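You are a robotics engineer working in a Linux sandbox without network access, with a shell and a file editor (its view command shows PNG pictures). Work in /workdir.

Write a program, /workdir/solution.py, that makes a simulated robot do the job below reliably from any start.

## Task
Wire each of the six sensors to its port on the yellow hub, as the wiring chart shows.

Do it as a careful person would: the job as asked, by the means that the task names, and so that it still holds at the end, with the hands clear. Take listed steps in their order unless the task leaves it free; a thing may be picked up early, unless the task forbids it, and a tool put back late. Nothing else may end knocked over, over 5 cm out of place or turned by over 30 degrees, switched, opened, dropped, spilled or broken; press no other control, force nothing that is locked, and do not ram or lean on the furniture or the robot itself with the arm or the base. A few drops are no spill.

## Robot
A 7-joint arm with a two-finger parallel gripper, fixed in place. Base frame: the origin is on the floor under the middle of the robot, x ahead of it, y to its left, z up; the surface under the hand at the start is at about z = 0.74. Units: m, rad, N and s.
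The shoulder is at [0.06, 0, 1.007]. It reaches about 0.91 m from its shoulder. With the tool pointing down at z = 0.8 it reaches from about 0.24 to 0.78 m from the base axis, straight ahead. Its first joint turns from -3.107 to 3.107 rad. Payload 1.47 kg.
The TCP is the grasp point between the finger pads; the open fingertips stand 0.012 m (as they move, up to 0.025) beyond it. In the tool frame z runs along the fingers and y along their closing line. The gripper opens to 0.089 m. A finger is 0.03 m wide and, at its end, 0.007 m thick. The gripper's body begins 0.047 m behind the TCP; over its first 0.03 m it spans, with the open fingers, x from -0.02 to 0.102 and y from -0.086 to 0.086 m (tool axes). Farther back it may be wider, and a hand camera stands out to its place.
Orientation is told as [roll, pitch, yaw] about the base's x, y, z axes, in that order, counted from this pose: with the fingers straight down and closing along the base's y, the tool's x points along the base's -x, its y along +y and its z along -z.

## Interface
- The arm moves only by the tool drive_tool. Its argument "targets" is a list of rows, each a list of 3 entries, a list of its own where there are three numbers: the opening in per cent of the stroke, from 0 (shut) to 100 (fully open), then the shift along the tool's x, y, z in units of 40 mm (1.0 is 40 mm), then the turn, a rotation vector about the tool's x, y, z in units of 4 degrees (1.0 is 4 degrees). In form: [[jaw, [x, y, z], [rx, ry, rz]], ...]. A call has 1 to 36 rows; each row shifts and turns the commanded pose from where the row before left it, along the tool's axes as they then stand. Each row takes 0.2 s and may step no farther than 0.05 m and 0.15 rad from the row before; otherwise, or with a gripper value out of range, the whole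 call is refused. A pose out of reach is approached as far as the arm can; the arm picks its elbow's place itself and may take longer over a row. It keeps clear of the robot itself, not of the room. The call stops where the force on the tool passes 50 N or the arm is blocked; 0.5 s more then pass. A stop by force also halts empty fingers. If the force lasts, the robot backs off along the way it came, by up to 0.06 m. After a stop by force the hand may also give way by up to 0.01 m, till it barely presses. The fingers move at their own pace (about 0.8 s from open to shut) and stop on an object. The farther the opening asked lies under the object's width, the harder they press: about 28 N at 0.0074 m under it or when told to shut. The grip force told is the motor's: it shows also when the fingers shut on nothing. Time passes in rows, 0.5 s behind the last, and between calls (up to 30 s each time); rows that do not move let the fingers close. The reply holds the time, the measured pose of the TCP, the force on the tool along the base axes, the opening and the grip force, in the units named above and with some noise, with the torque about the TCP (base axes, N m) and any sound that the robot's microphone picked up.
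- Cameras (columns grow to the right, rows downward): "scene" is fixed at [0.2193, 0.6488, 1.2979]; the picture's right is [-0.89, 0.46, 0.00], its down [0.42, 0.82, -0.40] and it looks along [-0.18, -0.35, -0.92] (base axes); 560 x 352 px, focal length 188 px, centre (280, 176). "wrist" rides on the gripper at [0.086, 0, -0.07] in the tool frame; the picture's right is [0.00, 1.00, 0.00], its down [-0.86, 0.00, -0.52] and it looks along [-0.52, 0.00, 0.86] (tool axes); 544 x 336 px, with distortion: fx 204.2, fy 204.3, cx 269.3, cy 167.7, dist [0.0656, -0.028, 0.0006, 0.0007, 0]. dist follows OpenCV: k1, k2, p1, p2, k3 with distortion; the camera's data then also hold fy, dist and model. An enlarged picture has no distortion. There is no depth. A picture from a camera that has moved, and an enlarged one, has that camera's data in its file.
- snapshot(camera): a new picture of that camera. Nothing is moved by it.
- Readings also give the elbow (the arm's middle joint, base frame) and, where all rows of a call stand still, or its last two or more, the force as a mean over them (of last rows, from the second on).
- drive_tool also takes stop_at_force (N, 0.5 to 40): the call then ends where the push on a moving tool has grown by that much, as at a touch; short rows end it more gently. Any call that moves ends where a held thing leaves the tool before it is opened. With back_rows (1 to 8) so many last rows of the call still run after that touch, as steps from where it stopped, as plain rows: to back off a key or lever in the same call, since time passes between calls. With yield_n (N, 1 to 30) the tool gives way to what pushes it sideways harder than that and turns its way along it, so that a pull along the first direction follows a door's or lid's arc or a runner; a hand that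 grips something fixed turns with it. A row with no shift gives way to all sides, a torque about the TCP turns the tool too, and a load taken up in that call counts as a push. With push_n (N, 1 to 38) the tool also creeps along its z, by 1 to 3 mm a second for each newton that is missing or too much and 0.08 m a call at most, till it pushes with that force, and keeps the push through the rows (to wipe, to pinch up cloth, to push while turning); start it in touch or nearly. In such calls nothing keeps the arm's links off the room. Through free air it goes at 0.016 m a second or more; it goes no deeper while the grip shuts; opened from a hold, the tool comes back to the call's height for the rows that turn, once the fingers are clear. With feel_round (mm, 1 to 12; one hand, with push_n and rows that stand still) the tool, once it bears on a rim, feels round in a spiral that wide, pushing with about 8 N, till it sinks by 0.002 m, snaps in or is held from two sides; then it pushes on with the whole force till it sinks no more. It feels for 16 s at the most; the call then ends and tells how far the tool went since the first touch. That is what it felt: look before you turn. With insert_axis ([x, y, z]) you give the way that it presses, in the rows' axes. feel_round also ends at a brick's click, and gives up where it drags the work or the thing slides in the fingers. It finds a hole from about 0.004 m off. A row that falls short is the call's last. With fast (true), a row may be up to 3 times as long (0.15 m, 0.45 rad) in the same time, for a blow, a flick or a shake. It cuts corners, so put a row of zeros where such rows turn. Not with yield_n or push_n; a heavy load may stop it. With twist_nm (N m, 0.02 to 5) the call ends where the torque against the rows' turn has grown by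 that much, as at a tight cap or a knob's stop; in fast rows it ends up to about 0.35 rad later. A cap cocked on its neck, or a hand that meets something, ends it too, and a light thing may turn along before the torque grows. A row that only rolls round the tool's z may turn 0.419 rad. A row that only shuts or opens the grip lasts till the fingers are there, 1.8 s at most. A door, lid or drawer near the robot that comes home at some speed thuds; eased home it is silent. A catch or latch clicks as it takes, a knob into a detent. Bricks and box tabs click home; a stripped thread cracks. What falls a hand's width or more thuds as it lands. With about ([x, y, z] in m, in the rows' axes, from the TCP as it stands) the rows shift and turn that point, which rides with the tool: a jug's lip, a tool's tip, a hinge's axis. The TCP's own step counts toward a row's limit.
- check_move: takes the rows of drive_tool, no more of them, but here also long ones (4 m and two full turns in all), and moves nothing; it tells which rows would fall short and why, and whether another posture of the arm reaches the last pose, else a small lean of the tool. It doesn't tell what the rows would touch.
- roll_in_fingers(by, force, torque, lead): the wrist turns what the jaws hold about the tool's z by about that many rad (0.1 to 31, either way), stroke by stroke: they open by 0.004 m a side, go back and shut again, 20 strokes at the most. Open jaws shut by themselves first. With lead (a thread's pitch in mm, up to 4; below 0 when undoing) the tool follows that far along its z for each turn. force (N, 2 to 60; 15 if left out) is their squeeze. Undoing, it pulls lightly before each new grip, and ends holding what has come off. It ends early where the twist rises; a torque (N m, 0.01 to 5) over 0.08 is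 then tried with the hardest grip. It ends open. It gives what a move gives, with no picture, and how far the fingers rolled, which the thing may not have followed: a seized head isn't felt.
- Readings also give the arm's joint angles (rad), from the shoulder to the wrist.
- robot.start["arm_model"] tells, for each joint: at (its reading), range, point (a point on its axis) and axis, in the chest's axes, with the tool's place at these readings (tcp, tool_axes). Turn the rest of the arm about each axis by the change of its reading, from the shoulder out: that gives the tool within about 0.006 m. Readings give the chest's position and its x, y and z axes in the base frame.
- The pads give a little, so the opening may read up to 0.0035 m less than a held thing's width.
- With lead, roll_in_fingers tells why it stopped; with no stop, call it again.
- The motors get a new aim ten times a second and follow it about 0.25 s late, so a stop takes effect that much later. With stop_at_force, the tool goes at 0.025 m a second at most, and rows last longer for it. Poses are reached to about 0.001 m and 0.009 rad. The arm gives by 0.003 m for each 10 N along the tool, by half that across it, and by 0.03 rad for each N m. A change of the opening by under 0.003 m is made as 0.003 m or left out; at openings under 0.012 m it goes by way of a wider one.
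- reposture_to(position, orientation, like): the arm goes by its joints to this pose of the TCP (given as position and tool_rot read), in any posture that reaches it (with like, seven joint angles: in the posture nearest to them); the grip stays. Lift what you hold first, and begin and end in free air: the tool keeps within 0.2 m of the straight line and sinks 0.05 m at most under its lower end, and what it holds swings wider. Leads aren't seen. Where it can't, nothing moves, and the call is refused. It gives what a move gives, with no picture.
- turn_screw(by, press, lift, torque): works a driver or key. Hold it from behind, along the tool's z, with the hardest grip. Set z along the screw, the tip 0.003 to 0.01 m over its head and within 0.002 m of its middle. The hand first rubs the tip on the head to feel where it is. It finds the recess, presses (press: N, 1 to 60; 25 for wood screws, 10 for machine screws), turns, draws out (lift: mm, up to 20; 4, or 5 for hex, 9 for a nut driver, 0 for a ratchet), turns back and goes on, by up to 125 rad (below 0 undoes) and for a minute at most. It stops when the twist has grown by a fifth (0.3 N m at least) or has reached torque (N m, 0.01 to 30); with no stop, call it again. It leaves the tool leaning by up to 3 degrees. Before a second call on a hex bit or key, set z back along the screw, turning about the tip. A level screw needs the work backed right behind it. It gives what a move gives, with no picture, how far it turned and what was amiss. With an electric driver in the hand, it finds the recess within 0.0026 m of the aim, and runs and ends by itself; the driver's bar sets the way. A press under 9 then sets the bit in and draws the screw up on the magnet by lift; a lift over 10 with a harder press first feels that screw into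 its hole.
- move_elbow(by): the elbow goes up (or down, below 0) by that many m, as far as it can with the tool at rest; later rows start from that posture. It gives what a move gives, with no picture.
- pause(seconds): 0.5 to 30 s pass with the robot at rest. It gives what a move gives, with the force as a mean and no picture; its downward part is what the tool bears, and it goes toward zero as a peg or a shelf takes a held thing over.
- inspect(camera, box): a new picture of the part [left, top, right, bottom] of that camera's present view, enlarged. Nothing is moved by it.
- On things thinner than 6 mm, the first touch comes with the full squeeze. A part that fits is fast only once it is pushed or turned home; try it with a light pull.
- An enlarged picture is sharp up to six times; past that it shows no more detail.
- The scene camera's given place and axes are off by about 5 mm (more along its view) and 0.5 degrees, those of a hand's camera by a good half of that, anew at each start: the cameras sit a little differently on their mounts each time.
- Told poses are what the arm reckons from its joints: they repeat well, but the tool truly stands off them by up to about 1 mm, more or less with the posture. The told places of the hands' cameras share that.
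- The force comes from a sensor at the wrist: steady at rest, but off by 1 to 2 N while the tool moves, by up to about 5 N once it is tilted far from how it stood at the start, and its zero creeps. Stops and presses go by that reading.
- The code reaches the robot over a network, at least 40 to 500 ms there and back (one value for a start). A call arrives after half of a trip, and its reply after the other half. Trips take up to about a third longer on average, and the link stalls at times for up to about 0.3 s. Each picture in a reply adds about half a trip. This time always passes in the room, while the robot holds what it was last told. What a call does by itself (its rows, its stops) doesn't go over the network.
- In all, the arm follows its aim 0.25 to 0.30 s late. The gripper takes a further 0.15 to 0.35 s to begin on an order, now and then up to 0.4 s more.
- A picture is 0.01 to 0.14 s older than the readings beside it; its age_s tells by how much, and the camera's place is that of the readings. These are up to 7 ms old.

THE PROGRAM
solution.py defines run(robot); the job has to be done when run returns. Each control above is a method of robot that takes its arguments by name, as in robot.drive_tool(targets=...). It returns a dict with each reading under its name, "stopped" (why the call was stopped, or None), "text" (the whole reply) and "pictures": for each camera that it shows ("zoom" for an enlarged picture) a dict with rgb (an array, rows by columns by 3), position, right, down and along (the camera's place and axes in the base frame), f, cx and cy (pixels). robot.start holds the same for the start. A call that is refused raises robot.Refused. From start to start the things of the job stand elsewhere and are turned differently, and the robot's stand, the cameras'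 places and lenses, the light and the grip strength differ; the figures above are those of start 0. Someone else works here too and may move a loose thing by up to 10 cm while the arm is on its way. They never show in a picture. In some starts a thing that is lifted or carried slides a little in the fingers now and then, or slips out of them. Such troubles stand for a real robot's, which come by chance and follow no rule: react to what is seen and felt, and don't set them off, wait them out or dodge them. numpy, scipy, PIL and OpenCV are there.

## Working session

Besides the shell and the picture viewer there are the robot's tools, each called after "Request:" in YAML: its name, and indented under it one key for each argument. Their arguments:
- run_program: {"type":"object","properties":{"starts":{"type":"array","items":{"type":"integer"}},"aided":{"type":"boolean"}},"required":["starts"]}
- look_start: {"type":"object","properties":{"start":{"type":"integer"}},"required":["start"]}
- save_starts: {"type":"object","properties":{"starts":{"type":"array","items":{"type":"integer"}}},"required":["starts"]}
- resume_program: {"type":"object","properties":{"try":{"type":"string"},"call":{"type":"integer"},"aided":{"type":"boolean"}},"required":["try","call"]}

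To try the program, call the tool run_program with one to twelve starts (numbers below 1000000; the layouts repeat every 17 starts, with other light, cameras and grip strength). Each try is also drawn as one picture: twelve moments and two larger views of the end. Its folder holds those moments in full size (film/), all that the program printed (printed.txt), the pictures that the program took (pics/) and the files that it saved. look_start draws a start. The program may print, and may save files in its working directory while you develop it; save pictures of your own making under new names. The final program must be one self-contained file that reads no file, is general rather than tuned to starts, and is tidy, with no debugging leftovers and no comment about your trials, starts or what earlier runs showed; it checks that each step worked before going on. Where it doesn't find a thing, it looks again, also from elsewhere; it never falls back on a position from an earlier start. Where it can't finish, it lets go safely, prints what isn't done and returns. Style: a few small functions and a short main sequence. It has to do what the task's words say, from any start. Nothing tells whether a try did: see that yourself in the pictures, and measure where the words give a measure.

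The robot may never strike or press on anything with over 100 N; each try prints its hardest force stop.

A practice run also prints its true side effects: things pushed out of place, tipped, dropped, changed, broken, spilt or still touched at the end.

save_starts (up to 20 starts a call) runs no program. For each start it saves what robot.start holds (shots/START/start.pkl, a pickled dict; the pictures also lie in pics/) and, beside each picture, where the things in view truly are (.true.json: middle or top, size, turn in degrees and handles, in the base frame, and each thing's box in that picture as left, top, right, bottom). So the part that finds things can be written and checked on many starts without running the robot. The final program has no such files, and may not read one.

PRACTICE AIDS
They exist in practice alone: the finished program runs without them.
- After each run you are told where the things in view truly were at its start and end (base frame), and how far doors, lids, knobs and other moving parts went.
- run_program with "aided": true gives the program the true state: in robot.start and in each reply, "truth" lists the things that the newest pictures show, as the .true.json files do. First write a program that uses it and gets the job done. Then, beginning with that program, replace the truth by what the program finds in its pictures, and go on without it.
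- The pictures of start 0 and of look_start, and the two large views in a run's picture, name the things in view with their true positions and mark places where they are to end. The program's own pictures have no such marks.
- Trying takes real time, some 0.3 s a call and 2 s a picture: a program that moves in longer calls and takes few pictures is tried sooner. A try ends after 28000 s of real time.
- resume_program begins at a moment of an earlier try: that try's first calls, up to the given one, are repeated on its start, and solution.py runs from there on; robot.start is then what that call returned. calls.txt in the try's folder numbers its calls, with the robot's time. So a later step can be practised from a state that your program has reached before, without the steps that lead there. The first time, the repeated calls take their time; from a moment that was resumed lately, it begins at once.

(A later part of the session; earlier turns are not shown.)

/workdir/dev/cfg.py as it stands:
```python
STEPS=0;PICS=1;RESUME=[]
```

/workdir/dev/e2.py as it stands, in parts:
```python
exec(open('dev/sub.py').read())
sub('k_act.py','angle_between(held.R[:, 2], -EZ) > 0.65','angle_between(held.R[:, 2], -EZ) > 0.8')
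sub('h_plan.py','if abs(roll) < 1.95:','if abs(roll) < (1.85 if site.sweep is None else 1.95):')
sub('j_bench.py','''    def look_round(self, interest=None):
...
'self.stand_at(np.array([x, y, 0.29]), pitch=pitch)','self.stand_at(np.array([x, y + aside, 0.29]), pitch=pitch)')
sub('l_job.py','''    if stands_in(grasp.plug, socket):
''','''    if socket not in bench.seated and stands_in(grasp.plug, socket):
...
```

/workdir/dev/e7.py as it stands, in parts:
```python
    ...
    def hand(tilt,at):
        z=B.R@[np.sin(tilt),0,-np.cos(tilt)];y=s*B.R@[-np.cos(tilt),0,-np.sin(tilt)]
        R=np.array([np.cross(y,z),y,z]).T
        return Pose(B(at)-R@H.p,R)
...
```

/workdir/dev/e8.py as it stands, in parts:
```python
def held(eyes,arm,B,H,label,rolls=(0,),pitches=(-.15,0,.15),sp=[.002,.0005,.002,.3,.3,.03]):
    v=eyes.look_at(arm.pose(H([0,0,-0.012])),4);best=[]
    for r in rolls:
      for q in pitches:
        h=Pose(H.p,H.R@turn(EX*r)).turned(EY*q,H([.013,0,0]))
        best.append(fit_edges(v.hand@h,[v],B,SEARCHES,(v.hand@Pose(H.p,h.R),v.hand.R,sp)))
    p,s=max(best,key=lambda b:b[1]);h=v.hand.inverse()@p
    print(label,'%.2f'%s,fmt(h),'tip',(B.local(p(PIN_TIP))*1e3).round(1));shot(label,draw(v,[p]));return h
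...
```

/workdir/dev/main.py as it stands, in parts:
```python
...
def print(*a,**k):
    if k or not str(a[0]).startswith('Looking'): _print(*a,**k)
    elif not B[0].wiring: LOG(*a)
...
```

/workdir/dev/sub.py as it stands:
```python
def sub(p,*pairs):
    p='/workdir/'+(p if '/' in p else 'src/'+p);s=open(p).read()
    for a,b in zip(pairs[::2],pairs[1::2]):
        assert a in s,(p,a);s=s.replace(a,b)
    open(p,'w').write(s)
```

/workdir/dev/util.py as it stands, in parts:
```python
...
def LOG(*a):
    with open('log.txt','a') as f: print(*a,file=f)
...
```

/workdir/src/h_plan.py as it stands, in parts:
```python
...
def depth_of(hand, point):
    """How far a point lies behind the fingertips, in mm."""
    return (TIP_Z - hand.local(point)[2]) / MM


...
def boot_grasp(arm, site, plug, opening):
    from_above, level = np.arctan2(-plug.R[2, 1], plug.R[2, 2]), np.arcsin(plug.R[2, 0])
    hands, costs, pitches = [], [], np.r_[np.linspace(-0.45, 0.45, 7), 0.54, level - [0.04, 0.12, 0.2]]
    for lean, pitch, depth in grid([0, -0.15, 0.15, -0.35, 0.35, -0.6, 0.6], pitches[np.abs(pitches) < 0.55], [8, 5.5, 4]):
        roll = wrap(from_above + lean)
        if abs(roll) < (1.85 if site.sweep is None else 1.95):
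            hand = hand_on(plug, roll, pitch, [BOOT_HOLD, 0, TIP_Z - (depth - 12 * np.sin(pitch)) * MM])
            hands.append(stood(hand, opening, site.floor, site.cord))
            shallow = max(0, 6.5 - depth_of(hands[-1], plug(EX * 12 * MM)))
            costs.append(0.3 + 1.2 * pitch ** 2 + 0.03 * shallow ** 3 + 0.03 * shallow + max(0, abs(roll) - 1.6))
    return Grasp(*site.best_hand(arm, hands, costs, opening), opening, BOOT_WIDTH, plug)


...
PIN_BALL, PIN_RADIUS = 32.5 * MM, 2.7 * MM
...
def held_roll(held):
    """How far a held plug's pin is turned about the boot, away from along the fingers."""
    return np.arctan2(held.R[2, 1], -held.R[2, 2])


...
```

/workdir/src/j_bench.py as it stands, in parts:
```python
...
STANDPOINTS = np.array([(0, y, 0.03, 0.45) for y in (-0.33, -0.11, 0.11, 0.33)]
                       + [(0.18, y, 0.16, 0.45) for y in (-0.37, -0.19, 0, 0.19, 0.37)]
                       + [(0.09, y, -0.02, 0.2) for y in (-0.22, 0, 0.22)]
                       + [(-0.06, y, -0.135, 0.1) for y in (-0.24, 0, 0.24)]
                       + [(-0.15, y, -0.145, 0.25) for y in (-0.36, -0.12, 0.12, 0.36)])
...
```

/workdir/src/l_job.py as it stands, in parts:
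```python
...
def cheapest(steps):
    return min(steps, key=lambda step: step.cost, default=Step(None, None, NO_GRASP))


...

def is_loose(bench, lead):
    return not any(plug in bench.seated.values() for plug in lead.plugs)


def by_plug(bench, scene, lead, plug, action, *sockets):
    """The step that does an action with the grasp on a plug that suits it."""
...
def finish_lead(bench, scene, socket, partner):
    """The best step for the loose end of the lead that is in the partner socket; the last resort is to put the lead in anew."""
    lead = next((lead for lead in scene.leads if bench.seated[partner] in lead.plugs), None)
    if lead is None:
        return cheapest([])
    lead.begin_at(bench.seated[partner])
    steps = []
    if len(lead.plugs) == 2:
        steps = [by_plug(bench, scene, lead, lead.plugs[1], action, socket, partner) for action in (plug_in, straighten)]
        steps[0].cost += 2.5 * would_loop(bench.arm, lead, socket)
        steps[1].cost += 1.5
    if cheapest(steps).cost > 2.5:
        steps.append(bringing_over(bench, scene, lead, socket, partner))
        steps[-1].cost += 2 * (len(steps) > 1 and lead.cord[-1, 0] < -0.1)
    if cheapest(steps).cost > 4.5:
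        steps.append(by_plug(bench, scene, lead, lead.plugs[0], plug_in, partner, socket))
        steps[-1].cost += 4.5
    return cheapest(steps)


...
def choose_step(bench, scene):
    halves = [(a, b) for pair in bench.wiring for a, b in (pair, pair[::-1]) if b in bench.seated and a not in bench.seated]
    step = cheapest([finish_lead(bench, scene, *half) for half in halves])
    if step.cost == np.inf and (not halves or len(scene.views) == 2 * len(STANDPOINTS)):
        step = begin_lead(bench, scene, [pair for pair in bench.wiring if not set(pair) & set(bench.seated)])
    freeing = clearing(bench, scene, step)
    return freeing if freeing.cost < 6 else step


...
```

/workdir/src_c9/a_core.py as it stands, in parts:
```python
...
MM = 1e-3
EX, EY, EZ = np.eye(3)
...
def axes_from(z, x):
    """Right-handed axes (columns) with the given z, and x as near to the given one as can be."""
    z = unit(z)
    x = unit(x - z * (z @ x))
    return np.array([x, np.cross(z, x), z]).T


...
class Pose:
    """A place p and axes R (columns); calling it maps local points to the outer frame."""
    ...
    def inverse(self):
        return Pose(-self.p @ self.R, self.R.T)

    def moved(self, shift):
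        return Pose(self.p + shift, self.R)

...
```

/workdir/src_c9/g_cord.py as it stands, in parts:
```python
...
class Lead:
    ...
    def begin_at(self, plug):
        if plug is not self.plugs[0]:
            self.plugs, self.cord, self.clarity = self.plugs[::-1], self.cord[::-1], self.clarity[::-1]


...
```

```bash
cd /workdir; cat > dev/t51.py <<'E'
import glob,re,numpy as np,sys
rows=[]
for f in sorted(sum([glob.glob('runs/%s_*/log.txt'%r) for r in sys.argv[1:]],[])):
    for blk in open(f).read().split('== call')[1:]:
        m=re.search(r'down \d+ F.*?depth \[ *(\S+) +(\S+) *\]',blk);r=re.search(r'held \d+ found.*?roll (\S+) pitch (\S+) x \S+ depth \[ *(\S+) +(\S+) *\].*\n roll',blk)
        if not(m and r): continue
        after=re.search(r' push .*\n  held.*?roll (\S+) pitch (\S+) x \S+ depth \[ *(\S+) +(\S+) *\]',blk)
        out='drop' if 'did not turn' in blk else 'set' if 'SETBACK' in blk else 'ok'
        rows.append((float(r[3])*.67+float(r[4])*.33,float(m[1])*.67+float(m[2])*.33,float(r[1]),float(r[2]),float(after[3])*.67+float(after[4])*.33 if after else -9,out,f[5:16]))
rows.sort()
for r in rows[:60]: print('%.1f take %.1f roll %.2f pitch %.2f after %.1f %s %s'%r)
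print(len(rows),[r[:4] for r in rows[60:] if r[5]=='drop'])
E
python3 dev/t51.py 029 030 031
```

```text
0.1 take 5.6 roll 1.27 pitch 0.34 after -9.0 set 031_start35
1.3 take 2.2 roll -1.36 pitch 0.25 after -9.0 drop 030_start27
1.7 take 2.9 roll 1.38 pitch -0.36 after 2.6 set 031_start32
2.7 take 4.2 roll 1.67 pitch 0.28 after 3.6 ok 031_start38
3.0 take 4.6 roll 1.25 pitch 0.67 after -10.4 set 031_start35
3.0 take 4.1 roll 1.59 pitch -0.03 after 2.2 ok 030_start26
3.3 take 4.0 roll -1.58 pitch 0.24 after -9.0 drop 031_start37
3.4 take 5.7 roll 1.30 pitch 0.43 after -9.0 drop 030_start23
3.4 take 5.1 roll -1.05 pitch 0.21 after 6.0 ok 031_start33
3.6 take 3.9 roll 1.47 pitch -0.24 after 2.9 ok 031_start31
3.6 take 3.6 roll 1.41 pitch 0.13 after -9.0 drop 030_start25
3.8 take 4.8 roll 0.92 pitch -0.13 after 3.4 set 031_start29
3.9 take 6.7 roll 1.60 pitch 0.31 after 5.6 ok 030_start28
4.0 take 5.5 roll -1.73 pitch 0.20 after -9.0 drop 030_start27
4.0 take 4.9 roll 1.60 pitch 0.16 after 4.5 ok 030_start24
4.1 take 5.4 roll 1.64 pitch 0.44 after 5.5 ok 030_start28
4.3 take 4.1 roll 1.58 pitch 0.11 after -9.0 drop 031_start35
4.4 take 4.2 roll -1.56 pitch 0.20 after 5.1 ok 030_start26
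4.5 take 5.4 roll 1.32 pitch -0.26 after 5.7 set 030_start23
4.5 take 4.8 roll 1.41 pitch 0.23 after 6.0 ok 030_start25
4.5 take 7.6 roll -1.59 pitch 0.26 after 5.9 ok 031_start29
4.6 take 6.3 roll -1.57 pitch 0.18 after 5.6 ok 030_start28
4.6 take 6.2 roll 1.77 pitch 0.37 after 4.3 ok 031_start37
4.6 take 4.4 roll 1.40 pitch -0.36 after 6.7 ok 030_start23
4.7 take 5.8 roll -1.47 pitch 0.01 after 4.6 ok 031_start30
4.8 take 4.3 roll 1.77 pitch 0.44 after -9.0 drop 031_start33
4.8 take 5.5 roll 1.60 pitch 0.16 after 5.7 ok 031_start37
4.8 take 5.4 roll 1.50 pitch 0.19 after 4.8 ok 031_start35
4.9 take 7.0 roll 1.44 pitch 0.16 after 7.6 ok 030_start28
4.9 take 6.1 roll -1.56 pitch -0.20 after 5.2 ok 031_start31
4.9 take 8.8 roll -1.05 pitch -0.12 after 2.9 set 030_start25
4.9 take 5.7 roll -1.50 pitch 0.38 after 6.1 ok 030_start28
4.9 take 4.8 roll 1.48 pitch 0.34 after 5.0 ok 031_start30
5.0 take 6.6 roll -0.59 pitch -0.24 after 4.7 ok 030_start27
5.0 take 5.1 roll -1.56 pitch 0.33 after 5.8 ok 030_start27
5.0 take 6.7 roll 1.32 pitch 0.32 after 5.7 ok 031_start35
5.1 take 5.6 roll 1.59 pitch 0.11 after 8.5 ok 031_start34
5.1 take 3.1 roll -1.49 pitch 0.16 after 4.2 ok 030_start23
5.1 take 4.9 roll 1.41 pitch 0.14 after 5.9 ok 031_start36
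5.2 take 6.8 roll 1.44 pitch 0.08 after 5.2 ok 031_start35
5.2 take 4.7 roll 1.59 pitch 0.28 after -9.0 drop 031_start34
5.2 take 7.3 roll 1.75 pitch 0.44 after -9.0 drop 031_start37
5.2 take 6.0 roll 1.49 pitch 0.27 after 5.4 ok 031_start29
5.2 take 6.5 roll 1.62 pitch -0.31 after 7.1 ok 030_start23
5.2 take 5.6 roll 1.54 pitch 0.09 after 5.4 ok 030_start24
5.3 take 3.9 roll 1.45 pitch 0.34 after -9.0 drop 031_start31
5.3 take 4.8 roll 1.29 pitch 0.32 after 6.3 ok 031_start37
5.3 take 6.0 roll 1.53 pitch 0.21 after 5.7 ok 031_start35
5.4 take 2.8 roll 2.07 pitch -0.21 after -9.0 set 030_start23
5.4 take 6.0 roll 1.75 pitch 0.26 after -9.0 drop 031_start34
5.4 take 5.5 roll 1.62 pitch 0.31 after 3.4 ok 031_start31
5.5 take 5.3 roll 1.53 pitch 0.33 after 6.0 ok 031_start30
5.5 take 6.1 roll -1.59 pitch 0.30 after 3.9 ok 031_start38
5.5 take 6.0 roll 1.02 pitch 0.12 after 7.0 ok 031_start36
5.5 take 5.9 roll 1.63 pitch 0.27 after 5.5 ok 031_start33
5.6 take 5.7 roll -1.40 pitch 0.21 after 5.5 ok 031_start33
5.6 take 5.9 roll -0.73 pitch 0.41 after 7.0 ok 030_start27
5.6 take 6.0 roll 1.61 pitch 0.20 after 5.1 ok 031_start32
5.6 take 4.8 roll -1.53 pitch 0.38 after 6.3 ok 030_start25
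5.6 take 5.8 roll 1.58 pitch 0.17 after 6.0 ok 031_start36
201 [(5.928000000000001, 7.149000000000001, 1.22, -0.14), (5.987, 6.453000000000001, -1.55, 0.51)]
```

```bash
cd /workdir; cat > dev/e3.py <<'E'
exec(open('dev/sub.py').read())
sub('l_job.py','''    if cheapest(steps).cost > 4.5:''','''    if cheapest(steps).cost > 4.5 and shows_all(scene):''',
'''(not halves or len(scene.views) == 2 * len(STANDPOINTS))''','''(not halves or shows_all(scene))''',
'''def is_loose(''','''def shows_all(scene):
    return len(scene.views) == 2 * len(STANDPOINTS)


def is_loose(''')
E
python3 dev/e3.py
cat > dev/ab.py <<'E'

_old_path=roll_path
def new_path(held, wall):
    roll = held_roll(held)
    def plug_at(rise, slope):
        depth = np.interp(rise, [0.5, 1.3], [10, 7]) * MM
        place = [PIN_RADIUS + PIN_BALL * np.cos(rise), 0, PIN_BALL * np.sin(rise) - depth]
        return wall @ Pose(place, axes_from([np.cos(slope), 0, np.sin(slope)], -np.sign(roll) * EY))
    turned = np.linspace(0, abs(roll), 9)
    rises = np.maximum(0.45 + 0.2 * turned, np.pi / 2 - 0.3 - abs(roll) + turned)
    return [plug_at(rise, rise - t) @ held.inverse() for rise, t in zip(rises, turned)], [plug_at(rise, rise) for rise in rises]
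MODE=[0];import random
def roll_path(held,wall): return (new_path if MODE[0] else _old_path)(held,wall)
_plug_in=plug_in
def plug_in(bench,scene,lead,grasp,*a):
    MODE[0]=int(time.time()*1000)%2
    if grasp.width<.01:
        d=depth_of(grasp.hand,grasp.plug(EX*.012));up=max(0,d-4.2)*MM
        grasp.hand=grasp.hand.moved(-up*grasp.hand.R[:,2]);LOG(' MODE',MODE[0],'up %.1f'%(up*1e3))
    return _plug_in(bench,scene,lead,grasp,*a)
def go_down(arm, hand, to_table,_g=go_down): _g(arm,hand,False)
E
echo "STEPS=8;REAL=900;PICS=0;RESUME=[]" > dev/cfg.py; dev/build.sh dev/util.py dev/main.py dev/ab.py
```

```text
2369 solution.py
```

Request:
run_program:
  starts: [17,18,19,20,21,22,24,26,28,29,34,37]

```text
start 17: the program ran to its end; ended at 693 s after 515 calls; force stops 0; side effects: none; picture: runs/035_start17/film.png
truly, at the start (base frame, m): yellow sensor lead middle [0.243, 0.673, 0.77]; orange sensor plug middle [0.276, 0.726, 0.747], turned -86.0 degrees; orange sensor plug middle [0.171, 0.666, 0.746], turned 141.0 degrees; white sensor lead middle [0.253, 0.706, 0.791]; orange sensor plug middle [0.31, 0.605, 0.748], turned -123.0 degrees; orange sensor plug middle [0.238, 0.763, 0.746], turned 168.0 degrees; black sensor lead middle [0.538, 0.422, 0.761]; orange sensor plug middle [0.483, 0.426, 0.75], turned -132.0 degrees; orange sensor plug middle [0.547, 0.37, 0.749], turned 44.0 degrees; green sensor lead middle [0.684, 0.464, 0.751]; orange sensor plug middle [0.583, 0.482, 0.754], turned -119.0 degrees; orange sensor plug middle [0.618, 0.463, 0.747], turned 12.0 degrees; red sensor lead middle [0.65, 0.33, 0.759]; orange sensor plug middle [0.569, 0.395, 0.765], turned -45.0 degrees; orange sensor plug middle [0.655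, 0.188, 0.749], turned -44.0 degrees; purple sensor lead middle [0.685, 0.365, 0.756]
truly, at the end (base frame, m): yellow sensor lead middle [0.243, 0.673, 0.77]; orange sensor plug middle [0.276, 0.726, 0.747], turned -86.0 degrees; orange sensor plug middle [0.171, 0.666, 0.746], turned 141.0 degrees; white sensor lead middle [0.253, 0.706, 0.791]; orange sensor plug middle [0.238, 0.763, 0.746], turned 168.0 degrees; black sensor lead middle [0.538, 0.422, 0.764]; orange sensor plug middle [0.484, 0.427, 0.749], turned -130.0 degrees; orange sensor plug middle [0.547, 0.37, 0.749], turned 43.0 degrees; green sensor lead middle [0.313, 0.451, 0.812]; orange sensor plug middle [0.431, 0.41, 0.799], turned 97.0 degrees; red sensor lead middle [0.468, 0.341, 0.783]; orange sensor plug middle [0.408, 0.431, 0.799], turned 156.0 degrees; orange sensor plug middle [0.582, 0.331, 0.762], turned 81.0 degrees; purple sensor lead middle [0.566, 0.165, 0.776]; orange sensor plug middle [0.621, 0.212, 0.795], turned 21.0 degrees; label feeder middle [0.008, 0.814, 0.777], turned -45.0 degrees
seated 3 steps 8 t 693 real 906

start 18: the program ran to its end; ended at 750 s after 474 calls; force stops 1, the hardest at 50 N; side effects: none; picture: runs/035_start18/film.png
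truly, at the start (base frame, m): yellow sensor lead middle [0.692, -0.153, 0.777]; orange sensor plug middle [0.687, -0.224, 0.75], turned 130.0 degrees; orange sensor plug middle [0.779, -0.175, 0.746], turned 111.0 degrees; white sensor lead middle [0.722, -0.215, 0.777]; orange sensor plug middle [0.717, -0.173, 0.748], turned -25.0 degrees; orange sensor plug middle [0.792, -0.256, 0.746], turned 111.0 degrees; black sensor lead middle [0.667, -0.345, 0.771]; orange sensor plug middle [0.573, -0.392, 0.765], turned -137.0 degrees; orange sensor plug middle [0.742, -0.231, 0.746], turned -145.0 degrees; green sensor lead middle [0.567, -0.383, 0.78]; orange sensor plug middle [0.507, -0.396, 0.749], turned -26.0 degrees; orange sensor plug middle [0.597, -0.329, 0.749], turned 169.0 degrees; red sensor lead middle [0.357, -0.672, 0.754]; orange sensor plug middle [0.359, -0.74, 0.746], turned 46.0 degrees; orange sensor plug middle [0.335, -0.704, 0.749], turned -50.0 degrees; purple sensor lead middle [0.284, -0.68, 0.753]
truly, at the end (base frame, m): yellow sensor lead middle [0.692, -0.153, 0.777]; orange sensor plug middle [0.687, -0.224, 0.75], turned 130.0 degrees; orange sensor plug middle [0.779, -0.175, 0.746], turned 111.0 degrees; white sensor lead middle [0.722, -0.215, 0.777]; orange sensor plug middle [0.717, -0.173, 0.748], turned -25.0 degrees; orange sensor plug middle [0.792, -0.256, 0.746], turned 111.0 degrees; black sensor lead middle [0.667, -0.346, 0.771]; orange sensor plug middle [0.573, -0.392, 0.765], turned -137.0 degrees; orange sensor plug middle [0.742, -0.231, 0.746], turned -144.0 degrees; green sensor lead middle [0.568, -0.383, 0.78]; orange sensor plug middle [0.512, -0.398, 0.748], turned -23.0 degrees; orange sensor plug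 middle [0.596, -0.329, 0.748], turned 172.0 degrees; red sensor lead middle [0.389, -0.418, 0.796]; orange sensor plug middle [0.468, -0.372, 0.801], turned 46.0 degrees; orange sensor plug middle [0.306, -0.534, 0.798], turned 18.0 degrees; purple sensor lead middle [0.525, -0.364, 0.778]
seated 2 steps 6 t 750 real 934

start 19: the program ran to its end; ended at 899 s after 551 calls; force stops 0; side effects: none; picture: runs/035_start19/film.png
truly, at the start (base frame, m): yellow sensor lead middle [0.6, 0.337, 0.758]; orange sensor plug middle [0.594, 0.221, 0.757], turned 153.0 degrees; orange sensor plug middle [0.604, 0.468, 0.748], turned -52.0 degrees; white sensor lead middle [0.739, 0.227, 0.755]; orange sensor plug middle [0.684, 0.248, 0.749], turned 35.0 degrees; orange sensor plug middle [0.7, 0.179, 0.753], turned -180.0 degrees; black sensor lead middle [0.717, 0.148, 0.753]; orange sensor plug middle [0.632, 0.176, 0.765], turned -93.0 degrees; orange sensor plug middle [0.632, 0.123, 0.765], turned -90.0 degrees; green sensor lead middle [0.605, 0.095, 0.773]; orange sensor plug middle [0.596, 0.03, 0.749], turned -175.0 degrees; orange sensor plug middle [0.59, 0.154, 0.749], turned 153.0 degrees; red sensor lead middle [0.583, -0.051, 0.77]; orange sensor plug middle [0.598, -0.125, 0.749], turned -11.0 degrees; orange sensor plug middle [0.591, -0.071, 0.749], turned 22.0 degrees; purple sensor lead middle [0.634, -0.242, 0.788]
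truly, at the end (base frame, m): yellow sensor lead middle [0.6, 0.337, 0.758]; orange sensor plug middle [0.594, 0.221, 0.757], turned 153.0 degrees; orange sensor plug middle [0.604, 0.468, 0.748], turned -52.0 degrees; white sensor lead middle [0.49, 0.183, 0.779]; orange sensor plug middle [0.543, 0.082, 0.798], turned 84.0 degrees; orange sensor plug middle [0.544, 0.312, 0.798], turned 115.0 degrees; black sensor lead middle [0.532, 0.008, 0.801]; orange sensor plug middle [0.545, 0.115, 0.799], turned 120.0 degrees; green sensor lead middle [0.605, 0.095, 0.773]; orange sensor plug middle [0.595, 0.03, 0.749], turned -177.0 degrees; orange sensor plug middle [0.59, 0.154, 0.749], turned 153.0 degrees; red sensor lead middle [0.586, -0.048, 0.77]; orange sensor plug middle [0.597, -0.121, 0.749], turned -14.0 degrees; orange sensor plug middle [0.591, -0.073, 0.75], turned 26.0 degrees; label feeder middle [0.531, 0.67, 0.777], turned -90.0 degrees; leaflet middle [0.869, 0.685, 0.873], turned -90.0 degrees
seated 4 steps 8 t 898 real 1010

start 20: the program ran to its end; ended at 743 s after 462 calls; force stops 0; side effects: none; picture: runs/035_start20/film.png
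truly, at the start (base frame, m): yellow sensor lead middle [0.324, 0.601, 0.762]; orange sensor plug middle [0.35, 0.691, 0.747], turned 92.0 degrees; orange sensor plug middle [0.215, 0.637, 0.747], turned 91.0 degrees; white sensor lead middle [0.43, 0.569, 0.759]; orange sensor plug middle [0.376, 0.53, 0.749], turned 61.0 degrees; orange sensor plug middle [0.466, 0.498, 0.765], turned -45.0 degrees; black sensor lead middle [0.436, 0.439, 0.814]; orange sensor plug middle [0.415, 0.495, 0.748], turned 64.0 degrees; orange sensor plug middle [0.47, 0.447, 0.749], turned 43.0 degrees; green sensor lead middle [0.697, 0.461, 0.755]; orange sensor plug middle [0.65, 0.431, 0.747], turned 11.0 degrees; orange sensor plug middle [0.674, 0.38, 0.752], turned 59.0 degrees; red sensor lead middle [0.778, 0.346, 0.744]; orange sensor plug middle [0.729, 0.341, 0.747], turned -148.0 degrees; purple sensor lead middle [0.689, 0.321, 0.759]; orange sensor plug middle [0.544, 0.367, 0.751], turned -135.0 degrees
truly, at the end (base frame, m): yellow sensor lead middle [0.526, 0.233, 0.788]; orange sensor plug middle [0.478, 0.361, 0.798], turned 143.0 degrees; white sensor lead middle [0.43, 0.569, 0.759]; orange sensor plug middle [0.376, 0.53, 0.749], turned 61.0 degrees; orange sensor plug middle [0.466, 0.498, 0.765], turned -45.0 degrees; black sensor lead middle [0.436, 0.439, 0.814]; orange sensor plug middle [0.415, 0.495, 0.748], turned 64.0 degrees; orange sensor plug middle [0.47, 0.447, 0.749], turned 43.0 degrees; green sensor lead middle [0.539, 0.164, 0.778]; orange sensor plug middle [0.534, 0.308, 0.799], turned -177.0 degrees; red sensor lead middle [0.778, 0.346, 0.744]; orange sensor plug middle [0.729, 0.341, 0.747], turned -148.0 degrees; purple sensor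 lead middle [0.689, 0.321, 0.759]; orange sensor plug middle [0.544, 0.367, 0.751], turned -135.0 degrees; label feeder middle [0.078, 0.743, 0.777], turned -45.0 degrees; leaflet middle [0.306, 0.993, 0.873], turned -45.0 degrees
seated 3 steps 7 t 743 real 954

start 21: the program ran to its end; ended at 857 s after 574 calls; force stops 0; side effects: none; picture: runs/035_start21/film.png
truly, at the start (base frame, m): yellow sensor lead middle [0.399, 0.7, 0.76]; orange sensor plug middle [0.341, 0.626, 0.764], turned 53.0 degrees; orange sensor plug middle [0.391, 0.759, 0.746], turned 15.0 degrees; white sensor lead middle [0.409, 0.653, 0.759]; orange sensor plug middle [0.383, 0.588, 0.761], turned -127.0 degrees; orange sensor plug middle [0.333, 0.74, 0.748], turned 59.0 degrees; black sensor lead middle [0.572, 0.56, 0.75]; orange sensor plug middle [0.576, 0.546, 0.747], turned -146.0 degrees; orange sensor plug middle [0.629, 0.515, 0.749], turned -28.0 degrees; green sensor lead middle [0.534, 0.485, 0.768]; orange sensor plug middle [0.526, 0.461, 0.75], turned 45.0 degrees; orange sensor plug middle [0.48, 0.5, 0.76], turned 150.0 degrees; red sensor lead middle [0.717, 0.296, 0.76]; orange sensor plug middle [0.64, 0.395, 0.765], turned -46.0 degrees; orange sensor plug middle [0.738, 0.202, 0.746], turned -58.0 degrees; purple sensor lead middle [0.731, 0.363, 0.762]
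truly, at the end (base frame, m): yellow sensor lead middle [0.399, 0.7, 0.76]; orange sensor plug middle [0.341, 0.626, 0.764], turned 53.0 degrees; orange sensor plug middle [0.391, 0.759, 0.746], turned 15.0 degrees; white sensor lead middle [0.407, 0.65, 0.759]; orange sensor plug middle [0.38, 0.591, 0.759], turned -131.0 degrees; orange sensor plug middle [0.333, 0.74, 0.748], turned 59.0 degrees; black sensor lead middle [0.572, 0.56, 0.75]; orange sensor plug middle [0.576, 0.546, 0.747], turned -146.0 degrees; orange sensor plug middle [0.629, 0.515, 0.749], turned -28.0 degrees; green sensor lead middle [0.534, 0.485, 0.768]; orange sensor plug middle [0.526, 0.461, 0.75], turned 45.0 degrees; orange sensor plug middle [0.48, 0.5, 0.76], turned 150.0 degrees; red sensor lead middle [0.718, 0.297, 0.76]; orange sensor plug middle [0.64, 0.395, 0.765], turned -46.0 degrees; orange sensor plug middle [0.738, 0.202, 0.746], turned -58.0 degrees; purple sensor lead middle [0.352, 0.461, 0.8]
seated 1 steps 9 t 856 real 980

start 22: the program ran to its end; ended at 845 s after 529 calls; force stops 0; side effects: none; picture: runs/035_start22/film.png
truly, at the start (base frame, m): yellow sensor lead middle [0.692, 0.275, 0.765]; orange sensor plug middle [0.759, 0.289, 0.746], turned 14.0 degrees; orange sensor plug middle [0.611, 0.284, 0.747], turned -168.0 degrees; white sensor lead middle [0.798, 0.102, 0.764]; orange sensor plug middle [0.755, 0.101, 0.747], turned 16.0 degrees; orange sensor plug middle [0.74, 0.037, 0.746], turned 104.0 degrees; black sensor lead middle [0.615, 0.02, 0.778]; orange sensor plug middle [0.639, -0.077, 0.762], turned 155.0 degrees; orange sensor plug middle [0.644, 0.183, 0.752], turned -125.0 degrees; green sensor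 lead middle [0.767, -0.101, 0.754]; orange sensor plug middle [0.681, -0.073, 0.765], turned -90.0 degrees; orange sensor plug middle [0.681, -0.127, 0.765], turned -90.0 degrees; red sensor lead middle [0.649, -0.138, 0.755]; orange sensor plug middle [0.642, -0.236, 0.757], turned 179.0 degrees; orange sensor plug middle [0.64, 0.006, 0.749], turned 18.0 degrees; purple sensor lead middle [0.645, -0.329, 0.772]
truly, at the end (base frame, m): yellow sensor lead middle [0.692, 0.275, 0.765]; orange sensor plug middle [0.759, 0.289, 0.746], turned 14.0 degrees; orange sensor plug middle [0.611, 0.284, 0.747], turned -168.0 degrees; white sensor lead middle [0.797, 0.103, 0.764]; orange sensor plug middle [0.755, 0.102, 0.747], turned 16.0 degrees; orange sensor plug middle [0.74, 0.037, 0.746], turned 105.0 degrees; black sensor lead middle [0.799, -0.115, 0.761]; orange sensor plug middle [0.814, -0.198, 0.749], turned -142.0 degrees; orange sensor plug middle [0.772, 0.049, 0.746], turned -129.0 degrees; green sensor lead middle [0.767, -0.101, 0.754]; orange sensor plug middle [0.681, -0.073, 0.765], turned -90.0 degrees; orange sensor plug middle [0.682, -0.127, 0.765], turned -90.0 degrees; red sensor lead middle [0.649, -0.138, 0.755]; orange sensor plug middle [0.642, -0.236, 0.757], turned 179.0 degrees; orange sensor plug middle [0.64, 0.006, 0.749], turned 18.0 degrees; purple sensor lead middle [0.522, 0.077, 0.768]
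seated 1 steps 8 t 844 real 961

start 24: the program ran to its end; ended at 791 s after 514 calls; force stops 0; side effects: none; picture: runs/035_start24/film.png
truly, at the start (base frame, m): yellow sensor lead middle [0.722, 0.165, 0.748]; orange sensor plug middle [0.675, 0.311, 0.747], turned 95.0 degrees; orange sensor plug middle [0.657, 0.047, 0.761], turned -74.0 degrees; white sensor lead middle [0.688, 0.283, 0.782]; orange sensor plug middle [0.627, 0.342, 0.746], turned 11.0 degrees; black sensor lead middle [0.653, 0.03, 0.778]; orange sensor plug middle [0.65, -0.069, 0.752], turned -93.0 degrees; orange sensor plug middle [0.647, 0.013, 0.748], turned 8.0 degrees; green sensor lead middle [0.823, -0.051, 0.759]; orange sensor plug middle [0.757, -0.049, 0.747], turned 9.0 degrees; orange sensor plug middle [0.747, -0.104, 0.746], turned 57.0 degrees; red sensor lead middle [0.671, -0.265, 0.765]; orange sensor plug middle [0.644, -0.179, 0.75], turned 176.0 degrees; orange sensor plug middle [0.611, -0.345, 0.748], turned -82.0 degrees; purple sensor lead middle [0.696, -0.324, 0.755]; orange sensor plug middle [0.648, -0.263, 0.748], turned 4.0 degrees
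truly, at the end (base frame, m): yellow sensor lead middle [0.722, 0.165, 0.748]; white sensor lead middle [0.688, 0.283, 0.782]; black sensor lead middle [0.653, 0.03, 0.778]; orange sensor plug middle [0.65, -0.069, 0.752], turned -93.0 degrees; orange sensor plug middle [0.647, 0.013, 0.748], turned 8.0 degrees; green sensor lead middle [0.823, -0.051, 0.759]; orange sensor plug middle [0.757, -0.049, 0.747], turned 9.0 degrees; orange sensor plug middle [0.747, -0.104, 0.746], turned 57.0 degrees; orange sensor plug middle [0.595, -0.014, 0.799], turned 44.0 degrees; purple sensor lead middle [0.696, -0.324, 0.755]; orange sensor plug middle [0.646, -0.362, 0.748], turned 93.0 degrees
seated 1 steps 8 t 790 real 907

start 26: the program ran to its end; ended at 721 s after 551 calls; force stops 0; side effects: none; picture: runs/035_start26/film.png
truly, at the start (base frame, m): yellow sensor lead middle [0.643, 0.398, 0.751]; orange sensor plug middle [0.583, 0.377, 0.757], turned 3.0 degrees; orange sensor plug middle [0.569, 0.423, 0.746], turned -15.0 degrees; white sensor lead middle [0.753, 0.131, 0.752]; orange sensor plug middle [0.715, 0.183, 0.747], turned -82.0 degrees; orange sensor plug middle [0.698, 0.122, 0.749], turned -136.0 degrees; black sensor lead middle [0.661, 0.045, 0.759]; orange sensor plug middle [0.632, 0.127, 0.765], turned -90.0 degrees; orange sensor plug middle [0.594, -0.007, 0.749], turned 6.0 degrees; green sensor lead middle [0.63, 0.033, 0.762]; orange sensor plug middle [0.581, 0.163, 0.764], turned 161.0 degrees; orange sensor plug middle [0.59, -0.086, 0.763], turned -69.0 degrees; red sensor lead middle [0.681, -0.19, 0.774]; orange sensor plug middle [0.593, -0.141, 0.751], turned 179.0 degrees; orange sensor plug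 middle [0.675, -0.251, 0.748], turned 150.0 degrees; purple sensor lead middle [0.679, -0.234, 0.752]
truly, at the end (base frame, m): black sensor lead middle [0.523, 0.153, 0.785]; orange sensor plug middle [0.545, 0.037, 0.799], turned 43.0 degrees; green sensor lead middle [0.63, 0.033, 0.762]; orange sensor plug middle [0.59, -0.086, 0.763], turned -69.0 degrees; red sensor lead middle [0.681, -0.19, 0.774]; orange sensor plug middle [0.593, -0.141, 0.751], turned 179.0 degrees; orange sensor plug middle [0.675, -0.251, 0.748], turned 150.0 degrees; purple sensor lead middle [0.679, -0.234, 0.752]; orange sensor plug middle [0.629, -0.314, 0.747], turned -79.0 degrees; orange sensor plug middle [0.632, -0.227, 0.765], turned -90.0 degrees
seated 1 steps 9 t 721 real 817

start 28: the program ran to its end; ended at 808 s after 595 calls; force stops 1, the hardest at 50 N; side effects: none; picture: runs/035_start28/film.png
truly, at the start (base frame, m): yellow sensor lead middle [0.667, 0.388, 0.745]; orange sensor plug middle [0.567, 0.415, 0.748], turned 99.0 degrees; orange sensor plug middle [0.61, 0.368, 0.749], turned -78.0 degrees; white sensor lead middle [0.667, 0.226, 0.75]; orange sensor plug middle [0.59, 0.21, 0.764], turned -61.0 degrees; orange sensor plug middle [0.641, 0.31, 0.747], turned 93.0 degrees; black sensor lead middle [0.568, 0.057, 0.79]; orange sensor plug middle [0.599, 0.168, 0.749], turned -6.0 degrees; orange sensor plug middle [0.593, -0.089, 0.749], turned 161.0 degrees; green sensor lead middle [0.764, -0.088, 0.757]; orange sensor plug middle [0.708, -0.048, 0.747], turned -170.0 degrees; orange sensor plug middle [0.707, -0.13, 0.749], turned -97.0 degrees; red sensor lead middle [0.617, -0.048, 0.77]; orange sensor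 plug middle [0.595, 0.096, 0.757], turned 47.0 degrees; orange sensor plug middle [0.596, -0.161, 0.759], turned -113.0 degrees; purple sensor lead middle [0.658, -0.314, 0.751]
truly, at the end (base frame, m): yellow sensor lead middle [0.667, 0.388, 0.745]; orange sensor plug middle [0.567, 0.415, 0.748], turned 99.0 degrees; orange sensor plug middle [0.61, 0.368, 0.749], turned -78.0 degrees; white sensor lead middle [0.667, 0.226, 0.75]; orange sensor plug middle [0.59, 0.21, 0.764], turned -61.0 degrees; orange sensor plug middle [0.641, 0.31, 0.747], turned 93.0 degrees; black sensor lead middle [0.747, 0.105, 0.761]; orange sensor plug middle [0.793, 0.238, 0.746], turned -164.0 degrees; orange sensor plug middle [0.769, -0.053, 0.747], turned -37.0 degrees; green sensor lead middle [0.767, -0.105, 0.757]; orange sensor plug middle [0.712, -0.07, 0.747], turned 6.0 degrees; orange sensor plug middle [0.706, -0.13, 0.749], turned -109.0 degrees; red sensor lead middle [0.446, 0.11, 0.763]; orange sensor plug middle [0.358, 0.24, 0.748], turned 138.0 degrees; orange sensor plug middle [0.546, -0.013, 0.799], turned 36.0 degrees; purple sensor lead middle [0.658, -0.314, 0.751]
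seated 1 steps 9 t 808 real 920

start 29: the program ran to its end; ended at 718 s after 478 calls; force stops 0; side effects: none; picture: runs/035_start29/film.png
truly, at the start (base frame, m): yellow sensor lead middle [0.71, -0.216, 0.758]; orange sensor plug middle [0.756, -0.094, 0.747], turned -134.0 degrees; orange sensor plug middle [0.582, -0.275, 0.76], turned -51.0 degrees; white sensor lead middle [0.741, -0.164, 0.752]; orange sensor plug middle [0.785, -0.066, 0.747], turned 116.0 degrees; orange sensor plug middle [0.641, -0.254, 0.765], turned -134.0 degrees; black sensor lead middle [0.572, -0.322, 0.773]; orange sensor plug middle [0.61, -0.397, 0.748], turned -42.0 degrees; orange sensor plug middle [0.536, -0.301, 0.749], turned -24.0 degrees; green sensor lead middle [0.431, -0.423, 0.775]; orange sensor plug middle [0.341, -0.5, 0.758], turned 98.0 degrees; orange sensor plug middle [0.501, -0.335, 0.754], turned -161.0 degrees; red sensor lead middle [0.482, -0.502, 0.746]; orange sensor plug middle [0.475, -0.508, 0.747], turned 133.0 degrees; orange sensor plug middle [0.437, -0.548, 0.746], turned 144.0 degrees; purple sensor lead middle [0.417, -0.484, 0.766]
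truly, at the end (base frame, m): yellow sensor lead middle [0.351, -0.296, 0.768]; orange sensor plug middle [0.194, -0.341, 0.748], turned 50.0 degrees; orange sensor plug middle [0.501, -0.267, 0.798], turned 69.0 degrees; white sensor lead middle [0.74, -0.164, 0.753]; orange sensor plug middle [0.785, -0.066, 0.747], turned 116.0 degrees; orange sensor plug middle [0.64, -0.253, 0.765], turned -133.0 degrees; black sensor lead middle [0.513, -0.154, 0.813]; orange sensor plug middle [0.48, -0.289, 0.799], turned 7.0 degrees; orange sensor plug middle [0.641, -0.129, 0.798], turned 72.0 degrees; green sensor lead middle [0.431, -0.423, 0.775]; orange sensor plug middle [0.341, -0.5, 0.758], turned 98.0 degrees; orange sensor plug middle [0.501, -0.335, 0.754], turned -161.0 degrees; red sensor lead middle [0.482, -0.502, 0.746]; orange sensor plug middle [0.475, -0.508, 0.747], turned 133.0 degrees; orange sensor plug middle [0.437, -0.548, 0.746], turned 144.0 degrees; purple sensor lead middle [0.417, -0.484, 0.766]
seated 3 steps 8 t 717 real 908

start 34: the program ran to its end; ended at 714 s after 518 calls; force stops 0; side effects: none; picture: runs/035_start34/film.png
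truly, at the start (base frame, m): yellow sensor lead middle [0.244, 0.673, 0.77]; orange sensor plug middle [0.276, 0.726, 0.747], turned -86.0 degrees; orange sensor plug middle [0.171, 0.666, 0.746], turned 141.0 degrees; white sensor lead middle [0.253, 0.706, 0.791]; orange sensor plug middle [0.31, 0.605, 0.748], turned -123.0 degrees; orange sensor plug middle [0.238, 0.763, 0.746], turned 168.0 degrees; black sensor lead middle [0.539, 0.422, 0.761]; orange sensor plug middle [0.483, 0.426, 0.75], turned -132.0 degrees; orange sensor plug middle [0.547, 0.37, 0.749], turned 44.0 degrees; green sensor lead middle [0.684, 0.464, 0.751]; orange sensor plug middle [0.583, 0.481, 0.754], turned -119.0 degrees; orange sensor plug middle [0.618, 0.463, 0.747], turned 12.0 degrees; red sensor lead middle [0.65, 0.33, 0.759]; orange sensor plug middle [0.569, 0.395, 0.765], turned -45.0 degrees; orange sensor plug middle [0.655, 0.188, 0.749], turned -44.0 degrees; purple sensor lead middle [0.685, 0.365, 0.756]
truly, at the end (base frame, m): yellow sensor lead middle [0.244, 0.673, 0.77]; orange sensor plug middle [0.276, 0.726, 0.747], turned -86.0 degrees; orange sensor plug middle [0.171, 0.666, 0.746], turned 141.0 degrees; white sensor lead middle [0.253, 0.706, 0.791]; orange sensor plug middle [0.31, 0.605, 0.748], turned -123.0 degrees; orange sensor plug middle [0.238, 0.763, 0.746], turned 169.0 degrees; black sensor lead middle [0.537, 0.422, 0.764]; orange sensor plug middle [0.484, 0.426, 0.749], turned -133.0 degrees; orange sensor plug middle [0.546, 0.371, 0.749], turned 42.0 degrees; green sensor lead middle [0.284, 0.463, 0.786]; orange sensor plug middle [0.43, 0.413, 0.798], turned 81.0 degrees; orange sensor plug middle [0.134, 0.472, 0.748], turned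 170.0 degrees; red sensor lead middle [0.65, 0.33, 0.759]; orange sensor plug middle [0.569, 0.396, 0.765], turned -44.0 degrees; orange sensor plug middle [0.655, 0.188, 0.749], turned -46.0 degrees; purple sensor lead middle [0.685, 0.365, 0.756]
seated 1 steps 9 t 714 real 830

start 37: the program ran to its end; ended at 791 s after 490 calls; force stops 0; side effects: none; picture: runs/035_start37/film.png
truly, at the start (base frame, m): yellow sensor lead middle [0.324, 0.601, 0.762]; orange sensor plug middle [0.35, 0.691, 0.747], turned 92.0 degrees; orange sensor plug middle [0.215, 0.637, 0.747], turned 91.0 degrees; white sensor lead middle [0.43, 0.569, 0.759]; orange sensor plug middle [0.376, 0.53, 0.749], turned 61.0 degrees; orange sensor plug middle [0.466, 0.498, 0.765], turned -45.0 degrees; black sensor lead middle [0.436, 0.439, 0.814]; orange sensor plug middle [0.415, 0.495, 0.748], turned 64.0 degrees; orange sensor plug middle [0.47, 0.447, 0.749], turned 43.0 degrees; green sensor lead middle [0.697, 0.461, 0.755]; orange sensor plug middle [0.65, 0.431, 0.747], turned 11.0 degrees; orange sensor plug middle [0.674, 0.38, 0.752], turned 59.0 degrees; red sensor lead middle [0.778, 0.346, 0.744]; orange sensor plug middle [0.729, 0.341, 0.747], turned -148.0 degrees; orange sensor plug middle [0.751, 0.296, 0.746], turned -169.0 degrees; purple sensor lead middle [0.689, 0.321, 0.759]
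truly, at the end (base frame, m): orange sensor plug middle [0.641, 0.199, 0.798], turned 110.0 degrees; orange sensor plug middle [0.478, 0.361, 0.798], turned 144.0 degrees; white sensor lead middle [0.431, 0.569, 0.759]; orange sensor plug middle [0.466, 0.498, 0.765], turned -45.0 degrees; black sensor lead middle [0.436, 0.439, 0.814]; orange sensor plug middle [0.415, 0.495, 0.748], turned 64.0 degrees; orange sensor plug middle [0.47, 0.447, 0.749], turned 43.0 degrees; green sensor lead middle [0.61, 0.195, 0.811]; orange sensor plug middle [0.724, 0.186, 0.759], turned 104.0 degrees; red sensor lead middle [0.778, 0.346, 0.744]; orange sensor plug middle [0.729, 0.341, 0.747], turned -148.0 degrees; orange sensor plug middle [0.751, 0.296, 0.746], turned -169.0 degrees; purple sensor lead middle [0.689, 0.321, 0.759]; orange sensor plug middle [0.544, 0.367, 0.751], turned -135.0 degrees; orange sensor plug middle [0.815, 0.226, 0.752], turned -171.0 degrees; label feeder middle [0.078, 0.743, 0.777], turned -45.0 degrees
seated 3 steps 8 t 791 real 945
```

```bash
cd /workdir; cat > dev/t52.py <<'E'
import glob,re,numpy as np,sys
rows=[]
for f in sorted(sum([glob.glob('runs/%s_*/log.txt'%r) for r in sys.argv[1:]],[])):
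    for blk in open(f).read().split('== call')[1:]:
        md=re.search(r'MODE (\d)',blk)
        if not md: continue
        m=re.search(r'down \d+ F.*?depth \[ *(\S+) +(\S+) *\]',blk);r=re.search(r'held \d+ found.*?roll (\S+) pitch (\S+) x \S+ depth \[ *(\S+) +(\S+) *\].*\n roll',blk)
        sb=re.search(r'SETBACK \d+ (.*?) at \[',blk);out=sb[1] if sb else 'ok'
        if not(m and r): print('  --',md[1],out,f[5:16],blk.split()[0]);continue
        after=re.search(r' push .*\n  held.*?roll (\S+) pitch (\S+) x \S+ depth \[ *(\S+) +(\S+) *\]',blk)
        rows.append((md[1],float(r[3])*.67+float(r[4])*.33,float(m[1])*.67+float(m[2])*.33,float(r[1]),float(r[2]),float(after[3])*.67+float(after[4])*.33 if after else -9,float(after[1]) if after else 9,float(after[2]) if after else 9,out,f[5:16],blk.split()[0]))
rows.sort()
for r in rows: print('%s %.1f take %.1f roll %.2f pitch %.2f after %.1f roll %.2f pitch %.2f %s %s %s'%r)
E
python3 dev/t52.py 035
```

```text
  -- 1 ok 035_start17 256
  -- 0 ok 035_start21 49
  -- 0 the fingers did not close on the thing 035_start22 411
  -- 0 the thing slipped out 035_start34 159
  -- 1 the fingers did not close on the thing 035_start34 351
0 1.1 take 1.8 roll -1.42 pitch 0.10 after -9.0 roll 9.00 pitch 9.00 the plug did not turn 035_start37 415
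0 1.8 take 2.5 roll 1.42 pitch -0.10 after -9.0 roll 9.00 pitch 9.00 the plug did not turn 035_start19 383
0 1.9 take 2.1 roll 2.10 pitch -0.49 after -9.0 roll 9.00 pitch 9.00 the thing slipped out 035_start24 208
0 2.1 take 2.0 roll 1.48 pitch -0.35 after -9.0 roll 9.00 pitch 9.00 the plug did not turn 035_start28 268
0 2.2 take 2.4 roll 1.50 pitch -0.22 after -9.0 roll 9.00 pitch 9.00 the plug did not turn 035_start21 127
0 2.6 take 2.1 roll 1.45 pitch -0.18 after -9.0 roll 9.00 pitch 9.00 the plug did not turn 035_start28 395
0 2.8 take 2.4 roll -1.73 pitch -0.06 after -9.0 roll 9.00 pitch 9.00 the plug did not turn 035_start21 497
0 3.0 take 0.9 roll 1.40 pitch 0.20 after -9.0 roll 9.00 pitch 9.00 the plug did not turn 035_start22 48
0 3.0 take 2.9 roll 1.63 pitch 0.02 after 3.1 roll -0.03 pitch -0.15 ok 035_start20 50
0 3.0 take 3.6 roll 0.84 pitch 0.09 after -9.0 roll 9.00 pitch 9.00 the plug did not turn 035_start26 476
0 3.2 take 2.6 roll 1.23 pitch -0.26 after -9.0 roll 9.00 pitch 9.00 the plug did not turn 035_start21 201
0 3.2 take 3.1 roll 1.40 pitch 0.19 after -9.0 roll 9.00 pitch 9.00 the plug did not turn 035_start34 228
0 3.4 take 4.1 roll -0.54 pitch 0.20 after 6.1 roll -0.08 pitch 0.17 ok 035_start17 48
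0 3.6 take 3.7 roll -0.43 pitch -0.49 after 4.0 roll 0.06 pitch -0.48 ok 035_start19 459
0 3.7 take 3.4 roll -1.01 pitch 0.23 after -9.0 roll 9.00 pitch 9.00 the cord caught 035_start37 294
0 3.7 take 3.3 roll -1.76 pitch -0.04 after -9.0 roll 9.00 pitch 9.00 the plug did not turn 035_start29 350
0 4.0 take 4.3 roll 1.72 pitch 0.11 after 3.6 roll 0.03 pitch -0.09 ok 035_start24 49
0 4.3 take 4.7 roll 0.83 pitch 0.16 after 6.0 roll 0.01 pitch 0.11 ok 035_start37 195
0 4.5 take 4.1 roll 1.62 pitch 0.03 after 5.0 roll 0.01 pitch -0.14 ok 035_start20 113
0 4.5 take 4.4 roll 1.56 pitch -0.06 after 5.2 roll 0.01 pitch -0.20 ok 035_start29 47
0 4.6 take 3.9 roll 1.09 pitch 0.43 after -9.0 roll 9.00 pitch 9.00 the plug did not turn 035_start26 156
0 4.7 take 4.5 roll -1.47 pitch -0.15 after 5.6 roll -0.01 pitch -0.26 the plug did not click in 035_start18 205
0 5.2 take 4.1 roll 1.59 pitch 0.22 after 5.8 roll 0.02 pitch 0.01 ok 035_start18 391
0 5.4 take 3.8 roll 1.62 pitch 0.26 after -9.0 roll 9.00 pitch 9.00 the plug did not turn 035_start26 401
0 5.4 take 4.1 roll 0.98 pitch 0.15 after 4.8 roll 0.02 pitch 0.13 ok 035_start19 47
0 7.1 take 5.0 roll -0.77 pitch 0.22 after 7.5 roll 0.01 pitch 0.17 ok 035_start34 49
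1 2.4 take 3.2 roll -1.57 pitch 0.23 after -9.0 roll 9.00 pitch 9.00 the plug did not turn 035_start17 363
1 2.7 take 2.3 roll -1.47 pitch -0.11 after -9.0 roll 9.00 pitch 9.00 the cord caught 035_start20 384
1 2.7 take 2.6 roll 1.38 pitch 0.04 after 5.0 roll 0.05 pitch 0.00 ok 035_start17 172
1 3.0 take 3.5 roll 1.95 pitch 0.35 after -9.0 roll 9.00 pitch 9.00 the plug did not turn 035_start24 352
1 3.1 take 2.5 roll -1.19 pitch -0.46 after -9.0 roll 9.00 pitch 9.00 the plug did not turn 035_start17 439
1 3.2 take 3.1 roll 1.41 pitch 0.04 after -9.0 roll 9.00 pitch 9.00 the plug did not turn 035_start19 257
1 3.2 take 2.7 roll -1.52 pitch 0.12 after 2.3 roll -1.06 pitch -0.02 the plug has turned in the fingers 035_start20 304
1 3.3 take 3.6 roll 1.55 pitch 0.10 after 6.8 roll 0.08 pitch 0.06 ok 035_start22 271
1 3.4 take 3.0 roll 1.42 pitch 0.03 after 6.8 roll 0.07 pitch -0.00 ok 035_start37 48
1 3.6 take 3.5 roll 1.26 pitch -0.42 after -9.0 roll 9.00 pitch 9.00 the plug did not turn 035_start28 469
1 3.6 take 3.1 roll 1.40 pitch 0.02 after 7.5 roll 0.06 pitch -0.05 ok 035_start37 109
1 3.7 take 3.0 roll 1.73 pitch -0.19 after 3.7 roll 1.00 pitch -0.22 the plug has turned in the fingers 035_start24 430
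1 4.0 take 3.1 roll 1.56 pitch 0.21 after -9.0 roll 9.00 pitch 9.00 the plug did not turn 035_start22 334
1 4.0 take 4.3 roll -1.27 pitch 0.39 after 0.8 roll -0.05 pitch 0.42 ok 035_start19 111
1 4.1 take 5.1 roll 1.46 pitch -0.42 after -9.0 roll 9.00 pitch 9.00 the plug did not turn 035_start22 194
1 4.1 take 3.5 roll 1.54 pitch 0.26 after -9.0 roll 9.00 pitch 9.00 the plug did not turn 035_start18 49
1 4.2 take 3.0 roll -1.23 pitch -0.38 after -9.0 roll 9.00 pitch 9.00 the plug did not turn 035_start18 124
1 4.2 take 4.0 roll -0.39 pitch -0.07 after 5.1 roll -0.09 pitch -0.05 ok 035_start29 289
1 4.3 take 4.0 roll 0.74 pitch 0.23 after 4.9 roll 0.11 pitch 0.18 ok 035_start20 200
1 4.8 take 4.0 roll 1.68 pitch -0.19 after 5.5 roll -0.15 pitch -0.78 the plug has turned in the fingers 035_start21 372
1 5.0 take 4.8 roll 1.43 pitch 0.30 after 2.7 roll -0.00 pitch 0.41 ok 035_start29 206
```

```bash
cd /workdir; cat > dev/e4.py <<'E'
exec(open('dev/sub.py').read())
sub('h_plan.py','0.03 * shallow ** 3 + 0.03 * shallow +','0.17 * shallow ** 2 +')
E
python3 dev/e4.py
cat > dev/force.py <<'E'

_finish=finish_lead;FORCED=[]
def finish_lead(bench,scene,socket,partner):
    want=1+2*(int(abs(bench.robot.start['position'][0])*1e4)%6)
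    lead=next((l for l in scene.leads if bench.seated[partner] in l.plugs),None)
    if not FORCED and lead is not None and len(bench.seated)==want:
        FORCED.append(1);lead.begin_at(bench.seated[partner]);st=by_plug(bench,scene,lead,lead.plugs[0],plug_in,partner,socket);LOG(' FORCED %.1f'%st.cost)
        if st.cost<9: return st
    return _finish(bench,scene,socket,partner)
E
echo "STEPS=120;REAL=7000;PICS=0;RESUME=[]" > dev/cfg.py; dev/build.sh dev/util.py dev/main.py dev/force.py
```

```text
2357 solution.py
```

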